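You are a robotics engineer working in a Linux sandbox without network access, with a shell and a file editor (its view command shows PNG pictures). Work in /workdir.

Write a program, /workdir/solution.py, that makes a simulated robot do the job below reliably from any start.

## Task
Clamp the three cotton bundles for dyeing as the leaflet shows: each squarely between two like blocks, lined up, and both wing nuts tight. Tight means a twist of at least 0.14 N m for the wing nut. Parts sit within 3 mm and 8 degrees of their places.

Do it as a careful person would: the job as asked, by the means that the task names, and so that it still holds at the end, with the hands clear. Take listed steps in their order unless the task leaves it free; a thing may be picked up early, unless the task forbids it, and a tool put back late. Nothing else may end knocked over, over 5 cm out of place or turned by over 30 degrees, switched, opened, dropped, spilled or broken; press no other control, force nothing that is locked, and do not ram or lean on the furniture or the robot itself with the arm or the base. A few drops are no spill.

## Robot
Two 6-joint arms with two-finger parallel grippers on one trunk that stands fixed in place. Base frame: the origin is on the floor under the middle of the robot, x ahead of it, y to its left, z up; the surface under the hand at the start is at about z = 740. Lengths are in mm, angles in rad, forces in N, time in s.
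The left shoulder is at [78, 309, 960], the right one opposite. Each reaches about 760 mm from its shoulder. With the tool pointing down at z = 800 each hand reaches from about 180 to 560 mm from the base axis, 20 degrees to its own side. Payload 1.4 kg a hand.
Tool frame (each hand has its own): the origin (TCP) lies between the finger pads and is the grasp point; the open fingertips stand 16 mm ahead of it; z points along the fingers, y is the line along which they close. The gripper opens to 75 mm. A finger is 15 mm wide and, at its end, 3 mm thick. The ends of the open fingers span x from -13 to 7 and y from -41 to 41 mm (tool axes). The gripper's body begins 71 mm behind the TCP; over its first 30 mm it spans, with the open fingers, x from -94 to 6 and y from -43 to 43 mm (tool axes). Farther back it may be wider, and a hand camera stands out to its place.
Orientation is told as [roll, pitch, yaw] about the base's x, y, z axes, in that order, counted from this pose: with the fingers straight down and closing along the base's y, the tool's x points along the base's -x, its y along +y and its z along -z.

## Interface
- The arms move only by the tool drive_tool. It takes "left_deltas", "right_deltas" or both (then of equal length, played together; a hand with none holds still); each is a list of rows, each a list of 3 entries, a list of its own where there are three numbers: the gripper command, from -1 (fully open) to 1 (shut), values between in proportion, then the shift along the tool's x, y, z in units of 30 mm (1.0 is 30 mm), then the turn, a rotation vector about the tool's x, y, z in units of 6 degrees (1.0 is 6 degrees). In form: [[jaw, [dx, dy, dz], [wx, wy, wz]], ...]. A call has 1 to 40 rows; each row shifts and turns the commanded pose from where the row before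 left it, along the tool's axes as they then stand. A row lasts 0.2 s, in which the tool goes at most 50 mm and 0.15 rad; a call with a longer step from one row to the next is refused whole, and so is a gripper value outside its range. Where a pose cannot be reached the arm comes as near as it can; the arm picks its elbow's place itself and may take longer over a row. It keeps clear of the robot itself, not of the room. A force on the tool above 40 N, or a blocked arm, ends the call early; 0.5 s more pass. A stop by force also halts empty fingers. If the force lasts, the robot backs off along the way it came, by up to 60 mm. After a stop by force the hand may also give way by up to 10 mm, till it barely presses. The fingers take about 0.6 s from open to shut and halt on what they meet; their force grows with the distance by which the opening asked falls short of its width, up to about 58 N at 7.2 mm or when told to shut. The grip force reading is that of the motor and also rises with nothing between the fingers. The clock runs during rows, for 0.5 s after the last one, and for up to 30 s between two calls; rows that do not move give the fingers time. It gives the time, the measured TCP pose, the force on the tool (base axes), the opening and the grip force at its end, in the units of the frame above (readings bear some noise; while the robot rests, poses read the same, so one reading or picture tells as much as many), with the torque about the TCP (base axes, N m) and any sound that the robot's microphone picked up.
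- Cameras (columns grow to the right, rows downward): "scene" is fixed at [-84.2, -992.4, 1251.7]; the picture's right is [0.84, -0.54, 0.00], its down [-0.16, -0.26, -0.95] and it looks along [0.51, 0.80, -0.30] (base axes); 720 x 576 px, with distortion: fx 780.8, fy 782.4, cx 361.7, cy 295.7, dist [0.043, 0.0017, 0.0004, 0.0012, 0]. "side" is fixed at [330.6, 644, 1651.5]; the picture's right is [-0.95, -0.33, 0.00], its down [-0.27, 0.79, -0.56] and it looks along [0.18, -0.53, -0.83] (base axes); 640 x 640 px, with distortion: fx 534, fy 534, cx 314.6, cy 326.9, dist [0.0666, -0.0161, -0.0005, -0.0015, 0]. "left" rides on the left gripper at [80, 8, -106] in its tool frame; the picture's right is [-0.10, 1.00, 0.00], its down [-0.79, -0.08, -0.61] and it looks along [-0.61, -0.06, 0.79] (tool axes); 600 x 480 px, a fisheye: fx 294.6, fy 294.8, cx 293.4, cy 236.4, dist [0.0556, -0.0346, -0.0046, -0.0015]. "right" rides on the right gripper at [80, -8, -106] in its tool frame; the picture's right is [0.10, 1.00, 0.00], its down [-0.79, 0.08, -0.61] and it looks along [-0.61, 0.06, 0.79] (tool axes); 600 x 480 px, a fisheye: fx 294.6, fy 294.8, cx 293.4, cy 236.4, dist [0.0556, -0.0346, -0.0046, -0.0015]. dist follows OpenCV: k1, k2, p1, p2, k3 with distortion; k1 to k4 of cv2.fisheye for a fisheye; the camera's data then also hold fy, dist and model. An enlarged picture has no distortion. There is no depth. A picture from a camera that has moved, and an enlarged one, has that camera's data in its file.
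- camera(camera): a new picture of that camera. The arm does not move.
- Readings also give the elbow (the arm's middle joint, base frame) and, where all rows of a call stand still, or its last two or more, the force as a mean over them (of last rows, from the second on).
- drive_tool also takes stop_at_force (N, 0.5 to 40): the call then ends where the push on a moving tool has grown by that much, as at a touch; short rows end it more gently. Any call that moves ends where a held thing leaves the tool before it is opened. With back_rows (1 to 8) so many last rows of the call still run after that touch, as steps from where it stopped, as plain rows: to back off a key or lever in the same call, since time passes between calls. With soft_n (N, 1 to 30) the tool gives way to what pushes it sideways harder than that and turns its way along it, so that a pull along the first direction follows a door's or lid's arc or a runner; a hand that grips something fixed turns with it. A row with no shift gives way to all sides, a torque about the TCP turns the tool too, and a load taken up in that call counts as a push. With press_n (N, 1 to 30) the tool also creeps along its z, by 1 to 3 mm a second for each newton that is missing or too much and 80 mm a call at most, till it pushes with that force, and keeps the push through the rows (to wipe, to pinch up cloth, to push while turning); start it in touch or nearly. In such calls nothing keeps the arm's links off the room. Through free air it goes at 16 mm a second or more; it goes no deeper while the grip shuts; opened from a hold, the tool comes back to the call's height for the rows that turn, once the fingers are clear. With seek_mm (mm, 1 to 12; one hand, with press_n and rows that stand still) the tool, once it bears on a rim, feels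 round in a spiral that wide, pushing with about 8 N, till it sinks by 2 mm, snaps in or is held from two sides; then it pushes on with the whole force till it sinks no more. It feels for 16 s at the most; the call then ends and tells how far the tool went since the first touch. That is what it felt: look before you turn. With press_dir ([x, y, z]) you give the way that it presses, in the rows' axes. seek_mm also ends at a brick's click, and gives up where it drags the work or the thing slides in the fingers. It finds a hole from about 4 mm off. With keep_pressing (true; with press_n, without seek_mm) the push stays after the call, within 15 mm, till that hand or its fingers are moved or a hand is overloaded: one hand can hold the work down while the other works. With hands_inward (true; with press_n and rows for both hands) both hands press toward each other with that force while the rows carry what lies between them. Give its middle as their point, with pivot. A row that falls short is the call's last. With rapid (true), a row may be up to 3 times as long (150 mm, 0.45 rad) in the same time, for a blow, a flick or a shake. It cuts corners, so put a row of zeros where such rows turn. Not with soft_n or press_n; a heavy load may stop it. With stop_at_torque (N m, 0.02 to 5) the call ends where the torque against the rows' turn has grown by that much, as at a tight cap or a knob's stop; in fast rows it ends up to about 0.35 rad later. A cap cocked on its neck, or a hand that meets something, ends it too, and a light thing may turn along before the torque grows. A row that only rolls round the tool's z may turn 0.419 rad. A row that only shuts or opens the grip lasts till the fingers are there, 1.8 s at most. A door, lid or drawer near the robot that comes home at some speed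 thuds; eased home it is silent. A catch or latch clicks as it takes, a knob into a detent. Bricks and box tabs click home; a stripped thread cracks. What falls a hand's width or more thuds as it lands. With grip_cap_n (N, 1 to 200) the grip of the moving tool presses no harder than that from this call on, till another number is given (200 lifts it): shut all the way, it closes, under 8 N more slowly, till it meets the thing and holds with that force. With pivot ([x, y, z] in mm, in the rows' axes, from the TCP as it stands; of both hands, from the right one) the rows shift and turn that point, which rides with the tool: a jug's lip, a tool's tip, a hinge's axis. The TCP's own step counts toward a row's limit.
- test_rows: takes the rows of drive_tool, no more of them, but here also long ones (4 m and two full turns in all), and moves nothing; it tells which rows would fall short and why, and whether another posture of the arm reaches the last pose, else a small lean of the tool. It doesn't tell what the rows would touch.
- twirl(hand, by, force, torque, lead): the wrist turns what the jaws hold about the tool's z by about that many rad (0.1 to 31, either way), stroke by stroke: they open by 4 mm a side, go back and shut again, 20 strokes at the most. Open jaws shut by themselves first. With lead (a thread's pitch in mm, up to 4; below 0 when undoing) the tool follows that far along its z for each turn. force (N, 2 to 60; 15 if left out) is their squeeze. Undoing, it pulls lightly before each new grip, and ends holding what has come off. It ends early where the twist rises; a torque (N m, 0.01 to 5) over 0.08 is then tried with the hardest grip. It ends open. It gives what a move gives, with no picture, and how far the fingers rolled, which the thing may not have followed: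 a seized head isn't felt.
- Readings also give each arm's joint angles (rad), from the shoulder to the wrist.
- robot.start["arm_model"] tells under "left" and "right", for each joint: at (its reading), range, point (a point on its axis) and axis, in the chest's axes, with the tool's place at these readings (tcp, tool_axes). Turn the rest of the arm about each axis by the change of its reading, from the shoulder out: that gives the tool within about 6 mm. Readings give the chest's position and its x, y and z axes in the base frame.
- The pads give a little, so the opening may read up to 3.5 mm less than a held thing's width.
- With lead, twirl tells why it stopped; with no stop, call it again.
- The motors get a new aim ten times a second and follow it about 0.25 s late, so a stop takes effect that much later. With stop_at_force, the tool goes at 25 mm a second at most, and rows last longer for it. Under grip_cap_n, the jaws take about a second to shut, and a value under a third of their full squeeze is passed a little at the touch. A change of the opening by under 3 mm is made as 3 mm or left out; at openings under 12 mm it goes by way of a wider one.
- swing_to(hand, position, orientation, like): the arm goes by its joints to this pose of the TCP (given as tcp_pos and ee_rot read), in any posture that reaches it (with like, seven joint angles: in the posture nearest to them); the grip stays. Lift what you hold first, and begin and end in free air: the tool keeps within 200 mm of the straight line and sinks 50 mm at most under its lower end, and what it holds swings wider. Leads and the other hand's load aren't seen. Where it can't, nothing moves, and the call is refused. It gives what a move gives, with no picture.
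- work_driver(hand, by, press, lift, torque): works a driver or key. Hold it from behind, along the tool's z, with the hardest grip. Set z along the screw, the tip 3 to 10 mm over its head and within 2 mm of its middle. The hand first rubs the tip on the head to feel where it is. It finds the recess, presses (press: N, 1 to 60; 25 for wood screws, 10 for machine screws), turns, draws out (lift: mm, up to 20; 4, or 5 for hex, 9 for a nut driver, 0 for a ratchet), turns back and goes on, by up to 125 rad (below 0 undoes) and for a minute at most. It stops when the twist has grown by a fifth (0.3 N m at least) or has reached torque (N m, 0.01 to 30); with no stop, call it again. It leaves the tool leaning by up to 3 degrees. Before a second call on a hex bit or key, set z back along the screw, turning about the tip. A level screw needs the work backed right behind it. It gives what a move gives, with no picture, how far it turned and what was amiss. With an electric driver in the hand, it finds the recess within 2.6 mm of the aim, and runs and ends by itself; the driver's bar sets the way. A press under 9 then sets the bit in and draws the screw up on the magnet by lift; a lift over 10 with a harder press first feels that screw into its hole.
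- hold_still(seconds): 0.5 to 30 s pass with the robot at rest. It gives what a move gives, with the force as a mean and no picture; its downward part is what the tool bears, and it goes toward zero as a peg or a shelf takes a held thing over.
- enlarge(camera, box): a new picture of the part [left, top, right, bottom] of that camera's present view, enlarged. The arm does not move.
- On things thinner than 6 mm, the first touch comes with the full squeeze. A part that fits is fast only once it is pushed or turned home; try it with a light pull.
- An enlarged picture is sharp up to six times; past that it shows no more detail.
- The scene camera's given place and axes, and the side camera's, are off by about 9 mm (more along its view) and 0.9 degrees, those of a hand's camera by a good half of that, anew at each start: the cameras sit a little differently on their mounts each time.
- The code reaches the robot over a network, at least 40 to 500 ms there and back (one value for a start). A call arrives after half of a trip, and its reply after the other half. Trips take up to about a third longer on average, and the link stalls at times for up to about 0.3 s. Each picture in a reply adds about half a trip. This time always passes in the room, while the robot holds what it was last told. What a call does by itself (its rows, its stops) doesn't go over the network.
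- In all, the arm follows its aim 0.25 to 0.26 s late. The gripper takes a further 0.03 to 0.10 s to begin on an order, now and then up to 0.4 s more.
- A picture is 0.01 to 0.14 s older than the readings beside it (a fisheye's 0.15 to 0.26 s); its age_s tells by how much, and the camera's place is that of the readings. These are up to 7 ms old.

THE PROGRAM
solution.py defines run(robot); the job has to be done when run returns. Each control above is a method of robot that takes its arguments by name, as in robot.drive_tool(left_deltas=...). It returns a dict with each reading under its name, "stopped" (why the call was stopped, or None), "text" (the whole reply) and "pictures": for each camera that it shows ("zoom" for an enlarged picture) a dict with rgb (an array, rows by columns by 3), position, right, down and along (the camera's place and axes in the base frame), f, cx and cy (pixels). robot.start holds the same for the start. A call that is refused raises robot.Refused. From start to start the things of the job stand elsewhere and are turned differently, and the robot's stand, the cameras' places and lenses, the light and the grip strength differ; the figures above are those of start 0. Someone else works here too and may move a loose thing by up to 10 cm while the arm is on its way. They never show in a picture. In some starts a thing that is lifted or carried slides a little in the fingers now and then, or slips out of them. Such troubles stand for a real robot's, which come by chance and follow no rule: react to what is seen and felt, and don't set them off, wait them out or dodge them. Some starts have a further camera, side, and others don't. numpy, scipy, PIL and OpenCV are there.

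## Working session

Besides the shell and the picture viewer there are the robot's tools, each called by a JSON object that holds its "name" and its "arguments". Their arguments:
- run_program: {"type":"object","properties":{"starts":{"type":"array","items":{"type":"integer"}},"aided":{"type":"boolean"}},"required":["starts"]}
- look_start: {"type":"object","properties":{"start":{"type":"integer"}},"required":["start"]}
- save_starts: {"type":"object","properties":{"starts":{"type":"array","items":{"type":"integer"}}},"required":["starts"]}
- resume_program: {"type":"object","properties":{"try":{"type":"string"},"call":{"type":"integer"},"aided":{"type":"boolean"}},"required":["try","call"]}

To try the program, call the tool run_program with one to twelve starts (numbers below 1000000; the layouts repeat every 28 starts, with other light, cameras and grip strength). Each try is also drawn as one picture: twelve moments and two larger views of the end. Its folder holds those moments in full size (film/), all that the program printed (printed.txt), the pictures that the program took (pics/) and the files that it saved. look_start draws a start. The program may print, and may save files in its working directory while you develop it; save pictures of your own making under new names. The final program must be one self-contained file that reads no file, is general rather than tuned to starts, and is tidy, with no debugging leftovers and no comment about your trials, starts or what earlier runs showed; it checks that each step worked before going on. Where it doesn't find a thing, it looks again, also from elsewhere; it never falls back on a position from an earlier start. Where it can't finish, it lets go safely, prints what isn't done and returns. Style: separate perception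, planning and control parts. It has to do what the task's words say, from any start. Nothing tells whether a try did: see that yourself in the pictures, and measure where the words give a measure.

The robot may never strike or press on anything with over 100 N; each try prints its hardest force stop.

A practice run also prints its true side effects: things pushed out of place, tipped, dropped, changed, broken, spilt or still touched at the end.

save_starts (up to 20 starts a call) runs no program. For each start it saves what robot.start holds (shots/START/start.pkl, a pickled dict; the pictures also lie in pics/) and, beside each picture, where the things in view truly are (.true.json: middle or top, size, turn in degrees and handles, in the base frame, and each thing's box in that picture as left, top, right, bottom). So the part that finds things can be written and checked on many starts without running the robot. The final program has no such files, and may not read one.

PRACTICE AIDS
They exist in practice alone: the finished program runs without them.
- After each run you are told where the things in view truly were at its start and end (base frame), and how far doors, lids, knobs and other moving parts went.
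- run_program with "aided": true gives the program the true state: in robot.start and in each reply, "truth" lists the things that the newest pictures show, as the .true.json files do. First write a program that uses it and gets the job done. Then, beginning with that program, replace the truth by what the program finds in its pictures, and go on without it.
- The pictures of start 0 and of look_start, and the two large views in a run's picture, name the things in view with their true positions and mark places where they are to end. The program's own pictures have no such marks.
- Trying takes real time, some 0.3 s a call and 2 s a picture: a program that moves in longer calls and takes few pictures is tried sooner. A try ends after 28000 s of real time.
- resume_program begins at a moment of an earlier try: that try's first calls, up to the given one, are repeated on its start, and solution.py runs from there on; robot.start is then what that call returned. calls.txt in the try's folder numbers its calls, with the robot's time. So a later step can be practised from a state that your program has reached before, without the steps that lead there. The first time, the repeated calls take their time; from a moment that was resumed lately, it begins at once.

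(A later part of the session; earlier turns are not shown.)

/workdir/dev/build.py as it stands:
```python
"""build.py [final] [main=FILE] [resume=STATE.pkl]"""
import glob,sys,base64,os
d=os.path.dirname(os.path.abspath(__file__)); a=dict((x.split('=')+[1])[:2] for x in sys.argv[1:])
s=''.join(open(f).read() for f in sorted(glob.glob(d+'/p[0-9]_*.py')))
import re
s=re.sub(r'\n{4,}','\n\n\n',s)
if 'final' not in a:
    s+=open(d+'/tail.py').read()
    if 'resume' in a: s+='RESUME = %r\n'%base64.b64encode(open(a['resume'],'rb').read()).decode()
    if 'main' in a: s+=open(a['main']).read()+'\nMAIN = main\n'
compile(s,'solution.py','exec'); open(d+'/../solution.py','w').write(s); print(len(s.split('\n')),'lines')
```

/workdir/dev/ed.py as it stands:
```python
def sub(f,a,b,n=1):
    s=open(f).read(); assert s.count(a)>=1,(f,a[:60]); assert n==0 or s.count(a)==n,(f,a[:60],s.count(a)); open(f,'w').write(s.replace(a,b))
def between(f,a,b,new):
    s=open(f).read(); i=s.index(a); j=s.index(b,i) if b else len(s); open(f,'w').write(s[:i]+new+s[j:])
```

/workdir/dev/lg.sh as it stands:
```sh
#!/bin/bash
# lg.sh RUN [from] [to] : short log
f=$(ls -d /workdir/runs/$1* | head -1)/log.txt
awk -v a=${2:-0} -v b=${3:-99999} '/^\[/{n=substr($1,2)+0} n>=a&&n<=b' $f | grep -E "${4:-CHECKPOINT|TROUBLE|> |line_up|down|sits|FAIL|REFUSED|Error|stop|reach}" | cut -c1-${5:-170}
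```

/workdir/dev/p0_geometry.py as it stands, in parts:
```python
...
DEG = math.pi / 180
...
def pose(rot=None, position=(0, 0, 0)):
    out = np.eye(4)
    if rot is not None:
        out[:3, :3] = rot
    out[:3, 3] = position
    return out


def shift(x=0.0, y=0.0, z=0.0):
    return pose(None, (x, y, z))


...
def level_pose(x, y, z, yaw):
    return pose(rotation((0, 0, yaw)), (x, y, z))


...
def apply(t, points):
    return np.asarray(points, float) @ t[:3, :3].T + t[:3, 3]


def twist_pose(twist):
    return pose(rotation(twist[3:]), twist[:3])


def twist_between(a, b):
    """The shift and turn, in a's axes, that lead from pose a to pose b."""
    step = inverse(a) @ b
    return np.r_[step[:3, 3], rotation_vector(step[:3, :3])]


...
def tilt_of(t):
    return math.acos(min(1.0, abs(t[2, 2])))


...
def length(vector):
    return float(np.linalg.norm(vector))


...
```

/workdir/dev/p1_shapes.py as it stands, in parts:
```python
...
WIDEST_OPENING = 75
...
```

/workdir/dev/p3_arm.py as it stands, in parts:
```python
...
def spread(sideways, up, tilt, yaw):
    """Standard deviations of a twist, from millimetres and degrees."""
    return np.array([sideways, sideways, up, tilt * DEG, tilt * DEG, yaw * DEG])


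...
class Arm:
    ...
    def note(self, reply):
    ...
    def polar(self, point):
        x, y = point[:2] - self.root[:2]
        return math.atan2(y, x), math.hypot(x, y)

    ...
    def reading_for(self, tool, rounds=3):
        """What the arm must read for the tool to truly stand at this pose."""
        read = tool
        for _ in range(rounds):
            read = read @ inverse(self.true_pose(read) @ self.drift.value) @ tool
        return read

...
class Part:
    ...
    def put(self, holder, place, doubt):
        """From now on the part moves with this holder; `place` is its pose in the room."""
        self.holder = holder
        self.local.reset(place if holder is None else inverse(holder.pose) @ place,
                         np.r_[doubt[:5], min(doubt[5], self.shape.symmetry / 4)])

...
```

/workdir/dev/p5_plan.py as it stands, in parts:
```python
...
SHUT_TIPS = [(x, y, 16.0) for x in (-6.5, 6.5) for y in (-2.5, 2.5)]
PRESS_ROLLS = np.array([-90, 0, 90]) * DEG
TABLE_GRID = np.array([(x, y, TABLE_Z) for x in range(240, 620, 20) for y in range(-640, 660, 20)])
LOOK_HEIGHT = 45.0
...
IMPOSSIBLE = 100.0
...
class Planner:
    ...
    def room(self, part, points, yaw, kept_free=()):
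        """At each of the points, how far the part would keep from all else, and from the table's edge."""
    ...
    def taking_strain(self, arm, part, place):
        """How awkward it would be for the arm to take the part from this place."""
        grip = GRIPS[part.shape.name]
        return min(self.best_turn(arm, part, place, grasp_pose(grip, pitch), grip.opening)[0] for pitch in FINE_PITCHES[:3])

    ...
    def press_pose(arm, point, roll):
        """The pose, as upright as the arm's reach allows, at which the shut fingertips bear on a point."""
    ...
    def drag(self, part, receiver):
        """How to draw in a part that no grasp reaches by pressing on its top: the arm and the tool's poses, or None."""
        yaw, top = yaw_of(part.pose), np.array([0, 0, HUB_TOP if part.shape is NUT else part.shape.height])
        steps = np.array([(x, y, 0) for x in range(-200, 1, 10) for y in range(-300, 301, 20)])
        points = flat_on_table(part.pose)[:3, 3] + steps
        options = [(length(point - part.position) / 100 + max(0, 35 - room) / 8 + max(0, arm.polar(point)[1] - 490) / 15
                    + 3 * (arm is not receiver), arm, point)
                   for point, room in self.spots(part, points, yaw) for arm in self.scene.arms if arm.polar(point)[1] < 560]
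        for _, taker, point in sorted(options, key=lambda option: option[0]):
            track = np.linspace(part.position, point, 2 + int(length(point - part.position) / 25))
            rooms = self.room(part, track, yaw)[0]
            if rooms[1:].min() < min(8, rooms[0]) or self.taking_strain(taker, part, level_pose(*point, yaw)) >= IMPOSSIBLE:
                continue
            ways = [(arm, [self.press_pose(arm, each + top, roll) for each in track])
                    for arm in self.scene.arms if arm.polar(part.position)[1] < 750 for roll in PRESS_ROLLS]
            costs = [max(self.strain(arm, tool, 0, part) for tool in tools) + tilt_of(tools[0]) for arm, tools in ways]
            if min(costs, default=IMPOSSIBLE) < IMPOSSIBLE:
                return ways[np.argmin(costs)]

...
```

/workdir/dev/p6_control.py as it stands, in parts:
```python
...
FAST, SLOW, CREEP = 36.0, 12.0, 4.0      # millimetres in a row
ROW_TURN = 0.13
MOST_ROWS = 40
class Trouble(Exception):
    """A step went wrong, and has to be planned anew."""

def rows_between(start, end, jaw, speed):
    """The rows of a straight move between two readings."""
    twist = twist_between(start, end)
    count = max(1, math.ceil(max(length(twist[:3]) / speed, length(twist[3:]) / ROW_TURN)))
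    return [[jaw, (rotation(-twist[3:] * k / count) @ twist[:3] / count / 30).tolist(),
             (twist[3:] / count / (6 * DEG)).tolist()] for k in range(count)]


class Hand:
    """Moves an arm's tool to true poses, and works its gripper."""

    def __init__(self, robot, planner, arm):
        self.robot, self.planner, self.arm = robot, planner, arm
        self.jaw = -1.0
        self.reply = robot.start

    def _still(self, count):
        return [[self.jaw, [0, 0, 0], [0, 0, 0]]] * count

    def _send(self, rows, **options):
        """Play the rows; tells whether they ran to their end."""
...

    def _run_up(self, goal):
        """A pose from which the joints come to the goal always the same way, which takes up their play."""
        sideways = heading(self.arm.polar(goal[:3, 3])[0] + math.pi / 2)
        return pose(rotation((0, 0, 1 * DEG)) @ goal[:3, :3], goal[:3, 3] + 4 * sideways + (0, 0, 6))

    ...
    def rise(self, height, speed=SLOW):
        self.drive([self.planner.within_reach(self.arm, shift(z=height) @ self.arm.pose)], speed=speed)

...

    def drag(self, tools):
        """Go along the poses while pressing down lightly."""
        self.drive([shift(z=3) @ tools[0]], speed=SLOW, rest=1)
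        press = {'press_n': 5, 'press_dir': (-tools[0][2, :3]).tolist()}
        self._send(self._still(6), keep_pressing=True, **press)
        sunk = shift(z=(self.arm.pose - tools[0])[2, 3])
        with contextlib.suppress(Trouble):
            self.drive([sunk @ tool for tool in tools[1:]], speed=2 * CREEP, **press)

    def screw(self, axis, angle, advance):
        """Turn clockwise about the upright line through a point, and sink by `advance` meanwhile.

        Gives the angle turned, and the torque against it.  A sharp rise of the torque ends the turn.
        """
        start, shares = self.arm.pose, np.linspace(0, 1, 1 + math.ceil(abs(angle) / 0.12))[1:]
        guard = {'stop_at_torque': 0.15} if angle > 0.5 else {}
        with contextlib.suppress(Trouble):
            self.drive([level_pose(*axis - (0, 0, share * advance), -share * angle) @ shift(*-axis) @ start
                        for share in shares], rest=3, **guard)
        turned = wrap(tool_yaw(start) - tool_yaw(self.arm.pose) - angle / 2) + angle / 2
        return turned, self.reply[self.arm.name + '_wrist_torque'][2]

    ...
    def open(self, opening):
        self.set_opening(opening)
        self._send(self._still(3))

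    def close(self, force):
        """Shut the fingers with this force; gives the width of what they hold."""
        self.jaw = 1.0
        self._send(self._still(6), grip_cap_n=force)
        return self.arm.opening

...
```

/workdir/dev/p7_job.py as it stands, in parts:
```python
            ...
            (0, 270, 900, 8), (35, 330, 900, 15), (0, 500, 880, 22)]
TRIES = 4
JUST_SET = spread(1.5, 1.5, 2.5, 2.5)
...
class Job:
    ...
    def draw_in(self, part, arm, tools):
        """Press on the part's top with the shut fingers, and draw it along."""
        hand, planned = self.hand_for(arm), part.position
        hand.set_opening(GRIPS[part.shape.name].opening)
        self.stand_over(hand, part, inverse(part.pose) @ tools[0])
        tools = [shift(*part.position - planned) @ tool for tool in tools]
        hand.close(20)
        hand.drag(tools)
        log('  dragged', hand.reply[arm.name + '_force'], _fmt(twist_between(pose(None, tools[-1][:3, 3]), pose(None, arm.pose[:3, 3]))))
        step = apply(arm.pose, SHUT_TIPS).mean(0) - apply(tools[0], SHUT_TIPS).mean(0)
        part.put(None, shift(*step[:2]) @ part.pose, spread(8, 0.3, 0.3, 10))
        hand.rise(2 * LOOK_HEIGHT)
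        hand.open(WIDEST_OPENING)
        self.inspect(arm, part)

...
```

```bash
cd /workdir/dev && export OMP_NUM_THREADS=1 OPENBLAS_NUM_THREADS=1 && grep -h "out of reach" ../runs/03[0-3]*/log.txt ../runs/02*/log.txt | sed 's/.*left hand/left hand/; s/.*right hand/right hand/' | cut -c1-200 | head -12; python - <<'E'
from ed import *
sub('p5_plan.py',"PRESS_ROLLS = np.array([-90, 0, 90]) * DEG\n","")
sub('p5_plan.py',"for roll in PRESS_ROLLS]","for roll in (-90 * DEG, 90 * DEG)]")
between('p6_control.py',"def rows_between(","class Hand",'''def steps_between(start, end, speed):
    """The poses along a straight move, one for each row."""
    twist = twist_between(start, end)
    count = max(1, math.ceil(max(length(twist[:3]) / speed, length(twist[3:]) / ROW_TURN)))
    return [start @ twist_pose(twist * (k + 1) / count) for k in range(count)]


''')
between('p6_control.py',"    def _still(self","    def _run_up",'''    def _send(self, twists, **options):
        rows = [[self.jaw, (twist[:3] / 30).tolist(), (twist[3:] / (6 * DEG)).tolist()] for twist in twists]
        self.reply = self.robot.drive_tool(**{self.arm.name + '_deltas': rows}, **options)
        self.arm.note(self.reply)

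    def _wait(self, rows, **options):
        self._send(np.zeros((rows, 6)), **options)

    def drive(self, *legs, speed=FAST, rest=2, **options):
        """Go along each leg, a list of poses, with a pause between one leg and the next."""
        reads = [self.arm.read]
        for leg in legs:
            for tool in leg:
                reads += steps_between(reads[-1], self.arm.reading_for(tool), speed)
            reads.append(reads[-1])
        reads += reads[-1:] * (rest - 1)
        for first in range(0, len(reads) - 1, MOST_ROWS):
            batch = reads[first:first + MOST_ROWS + 1]
            self._send(map(twist_between, batch, batch[1:]), **options)
            if self.reply['stopped']:
                raise Trouble(self.reply['stopped'])
            if length((self.arm.read - batch[-1])[:3, 3]) > 18:
                raise Trouble('the arm did not get there')

''')
between('p6_control.py',"    def drag(self","    def screw(self",'''    def drag(self, tools):
        """Go along the poses while pressing down lightly, make up for the arm's lag, and lift off."""
        def pressing():
            return {'press_n': 5, 'press_dir': (-self.arm.pose[2, :3]).tolist()}

        self.drive([shift(z=3) @ tools[0]], speed=SLOW, rest=1)
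        self._wait(6, **pressing())
        for leg in (tools, tools[-1:]):
            sunk = shift(z=(self.arm.pose - leg[0])[2, 3])
            with contextlib.suppress(Trouble):
                self.drive([sunk @ tool for tool in leg], speed=2 * CREEP, **pressing())
        reached = self.arm.pose
        with contextlib.suppress(Trouble):
            self.rise(LOOK_HEIGHT)
        return reached

''')
sub('p6_control.py',"self._send(self._still(3))","self._wait(3)")
sub('p6_control.py',"self._send(self._still(6), grip_cap_n=force)","self._wait(6, grip_cap_n=force)")
between('p7_job.py',"        hand.drag(tools)\n","        hand.open(WIDEST_OPENING)\n        self.inspect","""        step = apply(hand.drag(tools), SHUT_TIPS).mean(0) - apply(tools[0], SHUT_TIPS).mean(0)
        part.put(None, shift(*step[:2]) @ part.pose, spread(8, 0.3, 0.3, 10))
        hand.rise(LOOK_HEIGHT)
""")
sub('p7_job.py',"TRIES = 4","TRIES = 6")
E
grep -n "_still\|_send\|rows_between" p*.py; (python t_plan.py 0 2 4 6 8 10 14 18 20 24 > /tmp/a.txt 2>&1 &  python t_plan.py 1 3 15 17 19 23 25 27 > /tmp/b.txt 2>&1; wait); cat /tmp/a.txt /tmp/b.txt | sort -n; python build.py
```

```text
p6_control.py:31:    def _send(self, twists, **options):
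p6_control.py:37:        self._send(np.zeros((rows, 6)), **options)
p6_control.py:49:            self._send(map(twist_between, batch, batch[1:]), **options)
0 stretch 51 -> [-60  40] 0 [] left left | bar~r[-130  -40] tilt24 roll-85(0s) bar>r[480   0]165(1s) moves 6 8s
1 stretch 98 -> [-120   20] 0 ['bundle', 'bundle'] right right | bar~l[-40   0] tilt3 roll85(0s) bar>l[320 120]90(1s) moves 7 9s
2 stretch 83 -> [-80   0] -40 [] left left | bar~l[-160   80] tilt36 roll86(0s) moves 3 6s
3 stretch 34 -> [-60  20] 0 [] left left | bar~l[-150  120] tilt26 roll85(0s) moves 5 5s
4 stretch 52 -> [-60  20] -12 [] right left | bundle~r[-180  140] tilt54 roll-87(1s) bar~l[-160    0] tilt29 roll-86(0s) moves 4 5s
6 stretch -20 left | bar~l[ -90 -300] tilt11 roll85(1s) bar>r[400   0]119(1s) moves 5 5s
8 stretch 54 -> [-59   0] -24 [] right left | bar~r[-110   60] tilt18 roll85(0s) moves 1 5s
10 stretch 24 -> [-19  20] -11 [] left left | bar~l[-170  300] tilt21 roll-85(0s) moves 5 9s
14 stretch 46 -> [-60   0] -12 ['bundle'] left left | bar~l[-50 260] tilt29 roll86(1s) moves 1 6s
15 stretch 52 -> [-60  20] -12 [] right left | bar~l[-70  20] tilt11 roll-85(0s) moves 3 4s
17 stretch 43 -> [-40   0] -11 [] left left | square~l[-140  -80] tilt29 roll-86(0s) bar~l[-130   80] tilt21 roll85(0s) moves 6 5s
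18 stretch 95 -> [-60   0] -39 [] right left | bar~l[-80 180] tilt14 roll85(0s) moves 4 5s
19 stretch 0 -> [-20   0] 0 [] left left | bar~l[ -90 -160] tilt33 roll86(0s) moves 3 5s
20 stretch 70 -> [ 0 59] -40 [] left left | bar~l[-60 200] tilt21 roll85(1s) moves 2 5s
23 stretch 107 -> [ -80 -180] -40 ['bundle', 'bundle', 'bundle', 'nut', 'nut'] left right | moves 1 12s
24 stretch 103 -> [ -19 -200] -40 ['bundle', 'bundle', 'nut'] left right | bundle~r[-100 -120] tilt21 roll-85(0s) bar~l[-160   20] tilt29 roll86(0s) moves 7 7s
25 stretch 115 -> [-100   60] -12 ['round', 'round'] right left | square~l[-160  -40] tilt33 roll86(0s) bar~l[-110   60] tilt21 roll-85(0s) moves 6 7s
27 stretch 58 -> [-60  19] -12 ['bundle'] right left | bar~r[ -90 -120] tilt21 roll-85(0s) moves 3 7s
2126 lines
```

```bash
cd /workdir/dev && export OMP_NUM_THREADS=1 OPENBLAS_NUM_THREADS=1 && python - <<'E'
from ed import *
between('p5_plan.py',"        for _, taker, point in sorted(options","    # ---------------------------------------------------------------- the base",'''        best = (IMPOSSIBLE, None)
        for awkwardness, taker, point in sorted(options, key=lambda option: option[0])[:200]:
            if awkwardness > best[0] - 0.5:
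                break
            track = np.linspace(part.position, point, 2 + int(length(point - part.position) / 25))
            rooms = self.room(part, track, yaw)[0]
            if rooms[1:].min() < min(8, rooms[0]) or self.taking_strain(taker, part, level_pose(*point, yaw)) >= IMPOSSIBLE:
                continue
            for arm, roll in itertools.product(self.scene.arms, (-90 * DEG, 90 * DEG)):
                if arm.polar(part.position)[1] < 750:
                    tools = [self.press_pose(arm, each + top, roll) for each in track]
                    strain = max(self.strain(arm, tool, 0, part) for tool in tools) + 8 * max(0, tilt_of(tools[0]) - 35 * DEG)
                    best = min(best, (awkwardness + strain, (arm, tools)), key=lambda option: option[0])
        return best[1]

''')
E
python t_plan.py 4 6 2 27; python build.py
```

```text
4 stretch 52 -> [-60  20] -12 [] right left | bundle~l[-180  140] tilt48 roll-87(23s) bar~l[-150  -40] tilt29 roll-86(3s) moves 4 30s
6 stretch -20 left | bar~l[ -90 -300] tilt11 roll85(1s) bar>r[400   0]119(1s) moves 5 5s
2 stretch 83 -> [-80   0] -40 [] left left | bar~l[-160  100] tilt36 roll86(7s) moves 3 13s
27 stretch 58 -> [-60  19] -12 ['bundle'] right left | bar~r[ -90 -120] tilt21 roll-85(2s) moves 3 8s
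2130 lines
```

{"name": "run_program", "arguments": {"starts": [22,0,4,1], "aided": true}}

```text
start 22: the program ran to its end; ended at 1282 s after 679 calls; force stops 0; side effects: none; picture: runs/037_start22/film.png
truly, at the start (base frame, mm): dye clamp base middle [455.0, 234.0, 784.0], turned 74.0 degrees; round resist block middle [399.0, 457.0, 748.0], turned -64.0 degrees; round resist block middle [600.0, 429.0, 748.0], turned -141.0 degrees; folded cotton bundle middle [474.0, 21.0, 750.0], turned 109.0 degrees; square resist block middle [497.0, 547.0, 748.0], turned -57.0 degrees; square resist block middle [369.0, 526.0, 748.0], turned 43.0 degrees; folded cotton bundle middle [579.0, -90.0, 750.0], turned -53.0 degrees; triangle resist block middle [454.0, 676.0, 748.0], turned -39.0 degrees; triangle resist block middle [533.0, 449.0, 748.0], turned -92.0 degrees; folded cotton bundle middle [377.0, -200.0, 750.0], turned -50.0 degrees; clamp bar middle [602.0, 192.0, 746.0], turned -100.0 degrees; wing nut middle [371.0, 2.0, 750.0], turned -99.0 degrees; wing nut middle [366.0, -92.0, 750.0], turned -97.0 degrees
truly, at the end (base frame, mm): dye clamp base middle [459.0, 234.0, 784.0], turned 66.0 degrees; round resist block middle [428.0, 165.0, 760.0], turned -34.0 degrees; round resist block middle [426.0, 166.0, 796.0], turned 170.0 degrees; folded cotton bundle middle [428.0, 167.0, 778.0], turned -24.0 degrees; square resist block middle [459.0, 234.0, 760.0], turned -113.0 degrees; square resist block middle [458.0, 235.0, 796.0], turned -25.0 degrees; folded cotton bundle middle [490.0, 304.0, 778.0], turned 66.0 degrees; triangle resist block middle [497.0, 306.0, 796.0], turned -54.0 degrees; triangle resist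 block middle [499.0, 306.0, 760.0], turned -54.0 degrees; folded cotton bundle middle [458.0, 233.0, 778.0], turned -24.0 degrees; clamp bar middle [459.0, 235.0, 810.0], turned 66.0 degrees; wing nut middle [407.0, 115.0, 826.0], turned -37.0 degrees; wing nut middle [511.0, 354.0, 826.0], turned -178.0 degrees; centre medallion middle [405.0, -615.0, 744.0], turned -90.0 degrees; red fabric petal middle [351.0, -715.0, 746.0], turned -88.0 degrees; blue fabric petal middle [456.0, -716.0, 746.0], turned -79.0 degrees
calls 679 sim 1282.5 cpu 169 missing []

start 0: the program ran to its end; ended at 1444 s after 679 calls; force stops 0; side effects: none; picture: runs/037_start0/film.png
truly, at the start (base frame, mm): dye clamp base middle [471.0, 164.0, 784.0], turned 112.0 degrees; round resist block middle [446.0, 381.0, 748.0], turned -107.0 degrees; round resist block middle [591.0, 423.0, 748.0], turned -81.0 degrees; folded cotton bundle middle [555.0, -46.0, 750.0], turned -11.0 degrees; square resist block middle [373.0, 444.0, 748.0], turned -38.0 degrees; square resist block middle [584.0, 513.0, 748.0], turned -95.0 degrees; folded cotton bundle middle [499.0, -128.0, 750.0], turned -88.0 degrees; triangle resist block middle [433.0, 502.0, 748.0], turned -84.0 degrees; triangle resist block middle [624.0, 249.0, 748.0], turned -71.0 degrees; folded cotton bundle middle [565.0, -320.0, 750.0], turned -94.0 degrees; clamp bar middle [661.0, -140.0, 746.0], turned 95.0 degrees; wing nut middle [393.0, -43.0, 750.0], turned 12.0 degrees; wing nut middle [355.0, -219.0, 750.0], turned -27.0 degrees
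truly, at the end (base frame, mm): dye clamp base middle [409.0, 200.0, 784.0], turned 110.0 degrees; round resist block middle [436.0, 129.0, 760.0], turned 168.0 degrees; round resist block middle [432.0, 129.0, 796.0], turned -128.0 degrees; folded cotton bundle middle [383.0, 271.0, 778.0], turned -70.0 degrees; square resist block middle [409.0, 200.0, 760.0], turned -70.0 degrees; square resist block middle [407.0, 200.0, 796.0], turned -70.0 degrees; folded cotton bundle middle [433.0, 134.0, 778.0], turned -70.0 degrees; triangle resist block middle [391.0, 269.0, 760.0], turned -130.0 degrees; triangle resist block middle [389.0, 268.0, 796.0], turned -131.0 degrees; folded cotton bundle middle [408.0, 203.0, 778.0], turned -69.0 degrees; clamp bar middle [409.0, 200.0, 810.0], turned -69.0 degrees; wing nut middle [455.0, 79.0, 826.0], turned 140.0 degrees; wing nut middle [364.0, 322.0, 826.0], turned -12.0 degrees; centre medallion middle [455.0, -715.0, 744.0], turned -90.0 degrees; red fabric petal middle [401.0, -815.0, 746.0], turned -88.0 degrees
calls 679 sim 1444.1 cpu 163 missing []

start 4: the program ran to its end; ended at 370 s after 238 calls; force stops 0; side effects: none; picture: runs/037_start4/film.png
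truly, at the start (base frame, mm): dye clamp base middle [475.0, 152.0, 784.0], turned -74.0 degrees; round resist block middle [421.0, 408.0, 748.0], turned -65.0 degrees; round resist block middle [487.0, 374.0, 748.0], turned -110.0 degrees; folded cotton bundle middle [708.0, 17.0, 750.0], turned -122.0 degrees; square resist block middle [398.0, 480.0, 748.0], turned 69.0 degrees; square resist block middle [574.0, 513.0, 748.0], turned -88.0 degrees; folded cotton bundle middle [612.0, -104.0, 750.0], turned -14.0 degrees; triangle resist block middle [470.0, 595.0, 748.0], turned -88.0 degrees; triangle resist block middle [623.0, 329.0, 748.0], turned -105.0 degrees; folded cotton bundle middle [557.0, -210.0, 750.0], turned -127.0 degrees; clamp bar middle [701.0, 370.0, 746.0], turned 86.0 degrees; wing nut middle [418.0, -95.0, 750.0], turned -155.0 degrees; wing nut middle [467.0, -147.0, 750.0], turned -55.0 degrees
truly, at the end (base frame, mm): dye clamp base middle [424.0, 168.0, 784.0], turned -87.0 degrees; round resist block middle [419.0, 243.0, 760.0], turned 172.0 degrees; round resist block middle [487.0, 374.0, 748.0], turned -110.0 degrees; folded cotton bundle middle [708.0, 17.0, 750.0], turned -122.0 degrees; square resist block middle [423.0, 167.0, 760.0], turned -87.0 degrees; square resist block middle [574.0, 513.0, 748.0], turned -88.0 degrees; folded cotton bundle middle [612.0, -104.0, 750.0], turned -14.0 degrees; triangle resist block middle [421.0, 86.0, 760.0], turned 153.0 degrees; triangle resist block middle [623.0, 329.0, 748.0], turned -105.0 degrees; folded cotton bundle middle [420.0, 243.0, 778.0], turned 93.0 degrees; clamp bar middle [701.0, 370.0, 746.0], turned 86.0 degrees; wing nut middle [418.0, -95.0, 750.0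], turned -155.0 degrees; wing nut middle [467.0, -147.0, 750.0], turned -55.0 degrees; centre medallion middle [505.0, -665.0, 744.0], turned -90.0 degrees; red fabric petal middle [451.0, -765.0, 746.0], turned -88.0 degrees
<run_path>.Unfinished: bundle on the round block
calls 238 sim 369.7 cpu 62 missing []

start 1: the program ran to its end; ended at 1614 s after 794 calls; force stops 0; side effects: none; picture: runs/037_start1/film.png
truly, at the start (base frame, mm): dye clamp base middle [596.0, -214.0, 784.0], turned -74.0 degrees; round resist block middle [405.0, 373.0, 748.0], turned -85.0 degrees; round resist block middle [464.0, 436.0, 748.0], turned -112.0 degrees; folded cotton bundle middle [456.0, -95.0, 750.0], turned -14.0 degrees; square resist block middle [317.0, 445.0, 748.0], turned -75.0 degrees; square resist block middle [479.0, 568.0, 748.0], turned 135.0 degrees; folded cotton bundle middle [441.0, -198.0, 750.0], turned -99.0 degrees; triangle resist block middle [329.0, 545.0, 748.0], turned -87.0 degrees; triangle resist block middle [352.0, 297.0, 748.0], turned -97.0 degrees; folded cotton bundle middle [402.0, -313.0, 750.0], turned -114.0 degrees; clamp bar middle [585.0, 261.0, 746.0], turned 90.0 degrees; wing nut middle [297.0, -98.0, 750.0], turned -144.0 degrees; wing nut middle [358.0, -92.0, 750.0], turned -89.0 degrees
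truly, at the end (base frame, mm): dye clamp base middle [472.0, -221.0, 784.0], turned -80.0 degrees; round resist block middle [458.0, -146.0, 760.0], turned -161.0 degrees; round resist block middle [456.0, -148.0, 796.0], turned -171.0 degrees; folded cotton bundle middle [459.0, -149.0, 778.0], turned 10.0 degrees; square resist block middle [471.0, -220.0, 760.0], turned -169.0 degrees; square resist block middle [470.0, -222.0, 796.0], turned -80.0 degrees; folded cotton bundle middle [470.0, -222.0, 778.0], turned -80.0 degrees; triangle resist block middle [489.0, -295.0, 796.0], turned -80.0 degrees; triangle resist block middle [478.0, -291.0, 760.0], turned 41.0 degrees; folded cotton bundle middle [486.0, -291.0, 778.0], turned -170.0 degrees; clamp bar middle [472.0, -221.0, 810.0], turned 101.0 degrees; wing nut middle [448.0, -93.0, 826.0], turned -164.0 degrees; wing nut middle [495.0, -348.0, 826.0], turned -83.0 degrees; centre medallion middle [405.0, -715.0, 744.0], turned -90.0 degrees; red fabric petal middle [351.0, -815.0, 746.0], turned -88.0 degrees
calls 794 sim 1613.5 cpu 171 missing []
```

```bash
cd /workdir/dev; ls ../runs/037_start0; for s in 0 1 22; do echo == $s; ./lg.sh 037_start$s/ 0 999 "TROUBLE|> (recover|slide|bring)|sits|pressed|twist|Error|stopped|draw_in" 150 2>/dev/null || ./lg.sh 037_start$s 0 999 "TROUBLE|sits" 150; done
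```

```text
calls.txt
film
film.png
fits.pkl
log.txt
pics
printed.txt
solution.py
state_0019.pkl
state_0027.pkl
state_0053.pkl
state_0070.pkl
state_0093.pkl
state_0103.pkl
state_0129.pkl
state_0140.pkl
state_0163.pkl
state_0173.pkl
state_0196.pkl
state_0216.pkl
state_0242.pkl
state_0259.pkl
state_0271.pkl
state_0289.pkl
state_0300.pkl
state_0364.pkl
state_0392.pkl
state_0404.pkl
state_0429.pkl
state_0544.pkl
state_0679.pkl
== 0
== 1
== 22
```

```bash
cd /workdir/dev && ./lg.sh 037_start4 0 999 "TROUBLE|> (recover|slide|bring|take)|sits|line_up|down|Error|stopped|CHECKPOINT" 150 | tail -70
```

```text
[27 64s] > take round0 left
[36 86s]   line_up (2.3 0.7 1.8|-0.8 -1.7 0.0)
[39 89s]   line_up (1.3 -0.8 0.7|-0.2 -0.4 -0.1)
[42 92s]   line_up (0.4 0.8 1.4|-0.2 -0.2 0.0)
[45 94s]   line_up (-0.6 0.2 0.4|-0.1 -0.1 0.2)
[48 97s]   line_up (-0.5 -0.2 -0.5|0.0 -0.1 0.1)
[49 99s]   down (-0.3 -0.6 0.9|0.0 -0.1 0.0)
[53 103s]   sits lower round block (-0.2 -0.4 0.1|-0.6 -1.7 0.4)
[53 103s] CHECKPOINT fill lower square block
[53 103s] > take square4 left
[62 127s]   line_up (-0.1 2.0 1.0|0.5 -0.4 0.5)
[65 130s]   line_up (-1.0 1.5 0.1|0.3 -0.0 -0.0)
[68 132s]   line_up (0.1 0.3 -0.6|0.1 0.0 0.5)
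[69 135s]   down (0.3 -1.3 1.8|-0.2 -0.1 0.1)
[73 138s]   sits lower square block (-0.3 -0.2 0.6|0.8 0.5 -0.3)
[73 138s] CHECKPOINT fill lower triangle block
[73 138s] > take triangle5 left
[82 162s]   line_up (-1.2 -2.1 1.5|0.0 0.0 0.6)
[85 164s]   line_up (-0.0 -0.1 0.1|0.1 -0.1 -0.0)
[86 167s]   down (0.8 0.6 1.2|0.2 -0.1 -0.1)
[90 170s]   sits lower triangle block (-0.7 -0.5 0.7|-1.4 1.9 -0.2)
[90 170s] CHECKPOINT fill bundle on the round block
[90 170s] > bring bundle6 
[90 170s] > take bundle6 right
[96 193s] > set_down bundle6 
[101 204s] CHECKPOINT fill bundle on the round block
[101 204s] > take bundle6 left
[113 235s]   line_up (-2.1 0.3 3.7|0.5 0.4 -0.1)
[116 238s]   line_up (1.7 -2.8 -0.1|-0.2 -0.1 -0.2)
[119 240s]   line_up (-0.5 0.6 -0.7|0.1 0.0 -0.0)
[122 243s]   line_up (-0.0 0.0 0.4|0.1 0.1 0.0)
[123 246s]   down (-0.2 0.7 -0.2|0.1 0.2 0.1)
[127 249s]   sits bundle on the round block (-0.3 2.9 3.4|7.2 -0.7 1.1)
[127 249s] CHECKPOINT fill bundle on the round block
[127 249s] > take bundle6 left
[140 266s]   line_up (1.1 1.5 2.3|0.0 -0.1 0.2)
[143 268s]   line_up (-1.0 -2.3 0.2|-0.2 0.3 -0.5)
[146 271s]   line_up (0.6 1.0 -0.6|-0.1 0.5 0.0)
[149 274s]   line_up (-1.1 -0.4 -1.0|-0.1 -0.4 -0.1)
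[152 276s]   line_up (0.4 0.0 0.9|0.2 0.2 0.1)
[153 279s]   down (0.3 0.7 -0.4|0.2 0.2 0.1)
[157 282s]   sits bundle on the round block (-0.1 2.4 2.4|6.8 -0.9 0.8)
[157 282s] CHECKPOINT fill bundle on the round block
[157 282s] > take bundle6 left
[167 296s]   line_up (0.6 1.2 0.9|-0.3 -0.1 0.2)
[170 299s]   line_up (-0.9 -0.7 -0.7|-0.3 0.4 -0.3)
[173 301s]   line_up (0.1 0.8 0.9|0.1 -0.0 -0.1)
[176 304s]   line_up (-0.1 -1.4 -0.4|-0.0 0.0 -0.1)
[179 306s]   line_up (-0.1 -0.6 0.1|0.1 0.1 -0.0)
[180 308s]   down (-1.0 0.9 -0.1|0.2 0.2 0.1)
[184 312s]   sits bundle on the round block (-1.1 2.0 2.3|6.6 -0.9 1.5)
[184 312s] CHECKPOINT fill bundle on the round block
[184 312s] > take bundle6 left
[194 325s]   line_up (0.2 -1.1 0.9|-1.8 0.3 -0.1)
[197 328s]   line_up (0.1 -0.5 -0.1|-0.6 0.0 -0.1)
[200 330s]   line_up (-0.4 -0.7 -0.5|-0.2 -0.0 -0.1)
[203 333s]   line_up (-0.5 -1.0 -0.6|0.2 0.0 0.3)
[206 335s]   line_up (-0.7 0.5 0.3|-0.2 -0.0 -0.3)
[207 338s]   down (0.4 0.2 -0.2|0.3 0.2 -0.4)
[211 341s]   sits bundle on the round block (0.5 0.9 -0.4|4.8 -0.5 0.2)
[211 341s] CHECKPOINT fill bundle on the round block
[211 341s] > take bundle6 left
[221 354s]   line_up (1.1 0.1 1.8|-0.0 0.1 0.3)
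[224 356s]   line_up (0.9 -0.0 -0.0|0.0 -0.0 -0.1)
[227 359s]   line_up (-1.0 0.0 1.7|0.1 0.1 -0.2)
[230 361s]   line_up (1.1 -0.0 0.1|-0.2 -0.1 0.1)
[233 364s]   line_up (0.0 0.8 -0.6|0.0 0.1 0.1)
[234 366s]   down (0.8 -0.9 -0.3|0.0 -0.0 -0.1)
[238 370s]   sits bundle on the round block (0.9 -0.4 0.1|3.5 -0.2 0.3)
[238 370s] CHECKPOINT end
```

```bash
cd /workdir/dev && for s in 0 1 22; do echo == $s; ./lg.sh 037_start$s 0 999 "TROUBLE|> (recover|slide|bring)|sits|pressed|twist|Error|stopped|draw_in" 150; done
```

```text
== 0
[19 44s] > slide_base 
[53 102s]   sits lower round block (-0.8 -0.4 -0.3|1.3 0.5 -0.0)
[70 132s]   sits lower square block (-0.4 -0.1 0.0|-0.3 0.9 -0.3)
[93 165s]   sits lower triangle block (0.2 -1.0 -0.5|-1.7 0.2 -0.2)
[93 165s] > bring bundle6 
[129 232s]   sits bundle on the round block (-0.1 1.4 -1.1|0.6 0.1 -0.3)
[129 232s] > bring bundle7 
[163 306s]   sits bundle on the square block (-0.2 0.6 0.0|-0.3 -0.3 0.2)
[163 306s] > bring bundle8 
[196 364s]   sits bundle on the triangle block (-0.2 -0.1 -0.1|0.1 -0.3 -0.2)
[216 396s]   sits upper round block (0.6 1.4 -1.1|0.4 0.3 0.3)
[242 433s]   sits upper square block (0.1 0.0 -0.3|-0.1 -0.2 -0.8)
[259 460s]   sits upper triangle block (-0.7 1.3 0.9|0.1 -0.3 -1.2)
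[259 460s] > bring bar9 
[259 460s] CHECKPOINT draw_in bar9  
[271 504s] > bring bar9 
[277 520s] drive_tool right 30  [524.7, -110.6, 802.1] F [3.2, 1.3, -0.4] T [0.0, 0.01, 0.03] w 0.0 44.6 stopped in row 9 (right hand): the held thing
[277 520s] TROUBLE in set_down stopped in row 9 (right hand): the held thing left the tool; the commanded pose is now the measured one
[277 520s] TROUBLE in bring stopped in row 9 (right hand): the held thing left the tool; the commanded pose is now the measured one
[277 520s] TROUBLE in fill stopped in row 9 (right hand): the held thing left the tool; the commanded pose is now the measured one
[277 520s] > recover
[289 553s] > bring bar9 
[364 700s]   sits bar (0.9 0.4 0.2|0.8 -0.0 -0.1)
[364 700s]   sits bar (0.0 0.0 0.0|0.0 0.0 0.0)
[390 750s]   pressed (-131.0 0.4 -6.6 yaw -142.3 tilt 1.2) give 0.6
[392 755s] > bring nut11 
[427 833s]   pressed (128.7 0.9 -6.1 yaw 68.9 tilt 0.5) give 1.4
[527 1096s]   twist 0.15 along 1.0
[534 1111s]   twist 0.17 along 0.4
[536 1114s]   twist 0.21 along 0.4
[538 1117s]   twist 0.21 along 0.5
[540 1120s]   twist 0.22 along 0.5
[542 1123s]   twist 0.31 along 2.2
[656 1401s]   twist 0.09 along -0.1
[663 1417s]   twist 0.15 along 0.0
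[665 1420s]   twist 0.17 along 0.1
[667 1423s]   twist 0.19 along 0.2
[669 1425s]   twist 0.22 along 0.1
[671 1428s]   twist 0.19 along 0.2
[673 1431s]   twist 0.22 along 1.2
[675 1434s]   twist 0.35 along 3.6
== 1
[18 38s] > bring bundle7  
[28 62s] > bring bundle8  
[40 88s] > slide_base 
[48 108s] > bring round0 
[86 182s]   sits lower round block (-0.1 0.4 -0.3|0.8 0.3 -0.3)
[86 182s] > bring square1 
[115 249s]   sits lower square block (-0.4 0.3 0.3|-1.1 0.2 0.4)
[115 249s] > bring triangle5 
[147 321s]   sits lower triangle block (0.4 0.4 0.5|-0.6 -0.7 0.1)
[170 357s]   sits bundle on the round block (-1.7 -0.7 -0.8|0.0 -1.0 0.2)
[196 394s]   sits bundle on the square block (-0.9 0.5 -0.0|-0.8 0.1 -0.3)
[216 424s]   sits bundle on the triangle block (1.2 0.0 -0.3|0.3 -3.0 -0.2)
[216 424s] > bring round3 
[254 492s]   sits upper round block (0.8 -2.6 -0.2|-0.4 0.8 -0.2)
[281 526s]   sits upper round block (0.6 -1.4 0.0|-0.3 0.8 -0.4)
[281 526s] > bring square4 
[319 600s]   sits upper square block (-0.6 1.0 -0.5|0.1 -0.5 -0.4)
[319 600s] > bring triangle2 
[357 670s]   sits upper triangle block (0.5 -1.1 -0.1|0.2 0.1 -0.2)
[357 670s] > bring bar9 
[357 670s] CHECKPOINT draw_in bar9  
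[373 706s] > bring bar9 
[449 854s]   sits bar (-1.2 -0.9 -0.3|-0.4 -0.0 0.0)
[449 854s]   sits bar (0.0 0.0 0.0|0.0 0.0 0.0)
[478 905s]   pressed (-130.2 -0.5 -5.2 yaw -80.5 tilt 0.9) give 1.4
[480 909s] > bring nut12 
[491 931s] > bring nut12 
[502 948s] > bring nut12 
[513 965s] > bring nut12 
[546 1014s]   pressed (129.4 0.3 -4.3 yaw 67.5 tilt 0.5) give 0.3
[658 1289s]   twist 0.10 along -0.3
[660 1292s]   twist 0.11 along -0.0
[662 1295s]   twist 0.21 along -0.1
[664 1298s]   twist 0.18 along -0.1
[666 1300s]   twist 0.21 along -0.1
[668 1303s]   twist 0.21 along -0.2
[675 1318s]   twist 0.21 along 0.1
[677 1320s]   twist 0.25 along 1.1
[679 1323s]   twist 0.33 along 3.3
[776 1586s]   twist 0.10 along 0.8
[778 1588s]   twist 0.13 along 0.4
[780 1591s]   twist 0.15 along 0.3
[782 1593s]   twist 0.20 along 0.3
[784 1596s]   twist 0.25 along 0.1
[786 1599s]   twist 0.23 along 0.3
[788 1601s]   twist 0.17 along 2.2
[790 1604s]   twist 0.20 along 5.0
== 22
[36 67s]   sits lower round block (-0.6 0.8 0.3|1.5 0.5 0.2)
[62 104s]   sits lower square block (0.5 -0.4 0.5|-0.3 0.1 0.4)
[79 131s]   sits lower triangle block (-0.8 -0.4 1.0|0.2 -0.1 -0.0)
[105 167s]   sits bundle on the round block (-0.3 2.0 1.8|2.7 0.1 -0.7)
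[132 196s]   sits bundle on the round block (-1.1 1.5 0.8|2.2 0.1 -0.7)
[132 196s] > bring bundle7 
[168 256s]   sits bundle on the square block (-0.3 1.0 0.8|0.1 -0.8 0.0)
[168 256s] > bring bundle8 
[204 315s]   sits bundle on the triangle block (-0.7 3.2 0.8|1.1 0.3 -0.0)
[231 343s]   sits bundle on the triangle block (-0.3 -0.2 1.5|0.9 -0.2 0.1)
[248 370s]   sits upper round block (1.6 -1.3 0.7|-0.4 0.8 -0.5)
[272 395s]   sits upper round block (-1.4 -0.1 0.1|-0.4 0.9 -0.2)
[298 428s]   sits upper square block (0.1 -0.4 0.1|-0.2 -0.9 -1.3)
[318 457s]   sits upper triangle block (-0.2 0.4 0.2|0.0 -0.1 -0.1)
[318 457s] > bring bar9 
[318 457s] CHECKPOINT draw_in bar9  
[428 659s]   sits bar (-0.9 0.8 -0.2|0.5 -0.0 0.0)
[428 659s]   sits bar (0.0 0.0 0.0|0.0 0.0 0.0)
[451 704s]   pressed (-129.4 -0.5 -5.1 yaw -102.4 tilt 0.6) give 0.3
[481 748s]   pressed (128.9 -0.3 -5.7 yaw -64.5 tilt 0.4) give 0.5
[567 985s]   twist 0.23 along 1.0
[574 999s]   twist 0.18 along 0.3
[576 1002s]   twist 0.19 along 0.4
[578 1004s]   twist 0.17 along 0.4
[580 1007s]   twist 0.24 along 1.7
[582 1009s]   twist 0.25 along 4.3
[661 1248s] drive_tool left 30 {'stop_at_torque': 0.15} [519.6, 352.9, 842.4] F [3.0, 1.1, 1.9] T [-0.11, 0.27, -0.2] w 34.5 50.5 stopped in row 27 (l
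[662 1248s]   twist -0.23 along 1.0
[664 1252s]   twist 0.20 along 1.0
[671 1266s]   twist 0.25 along -0.0
[673 1269s]   twist 0.20 along -0.1
[675 1271s]   twist 0.35 along 0.1
```

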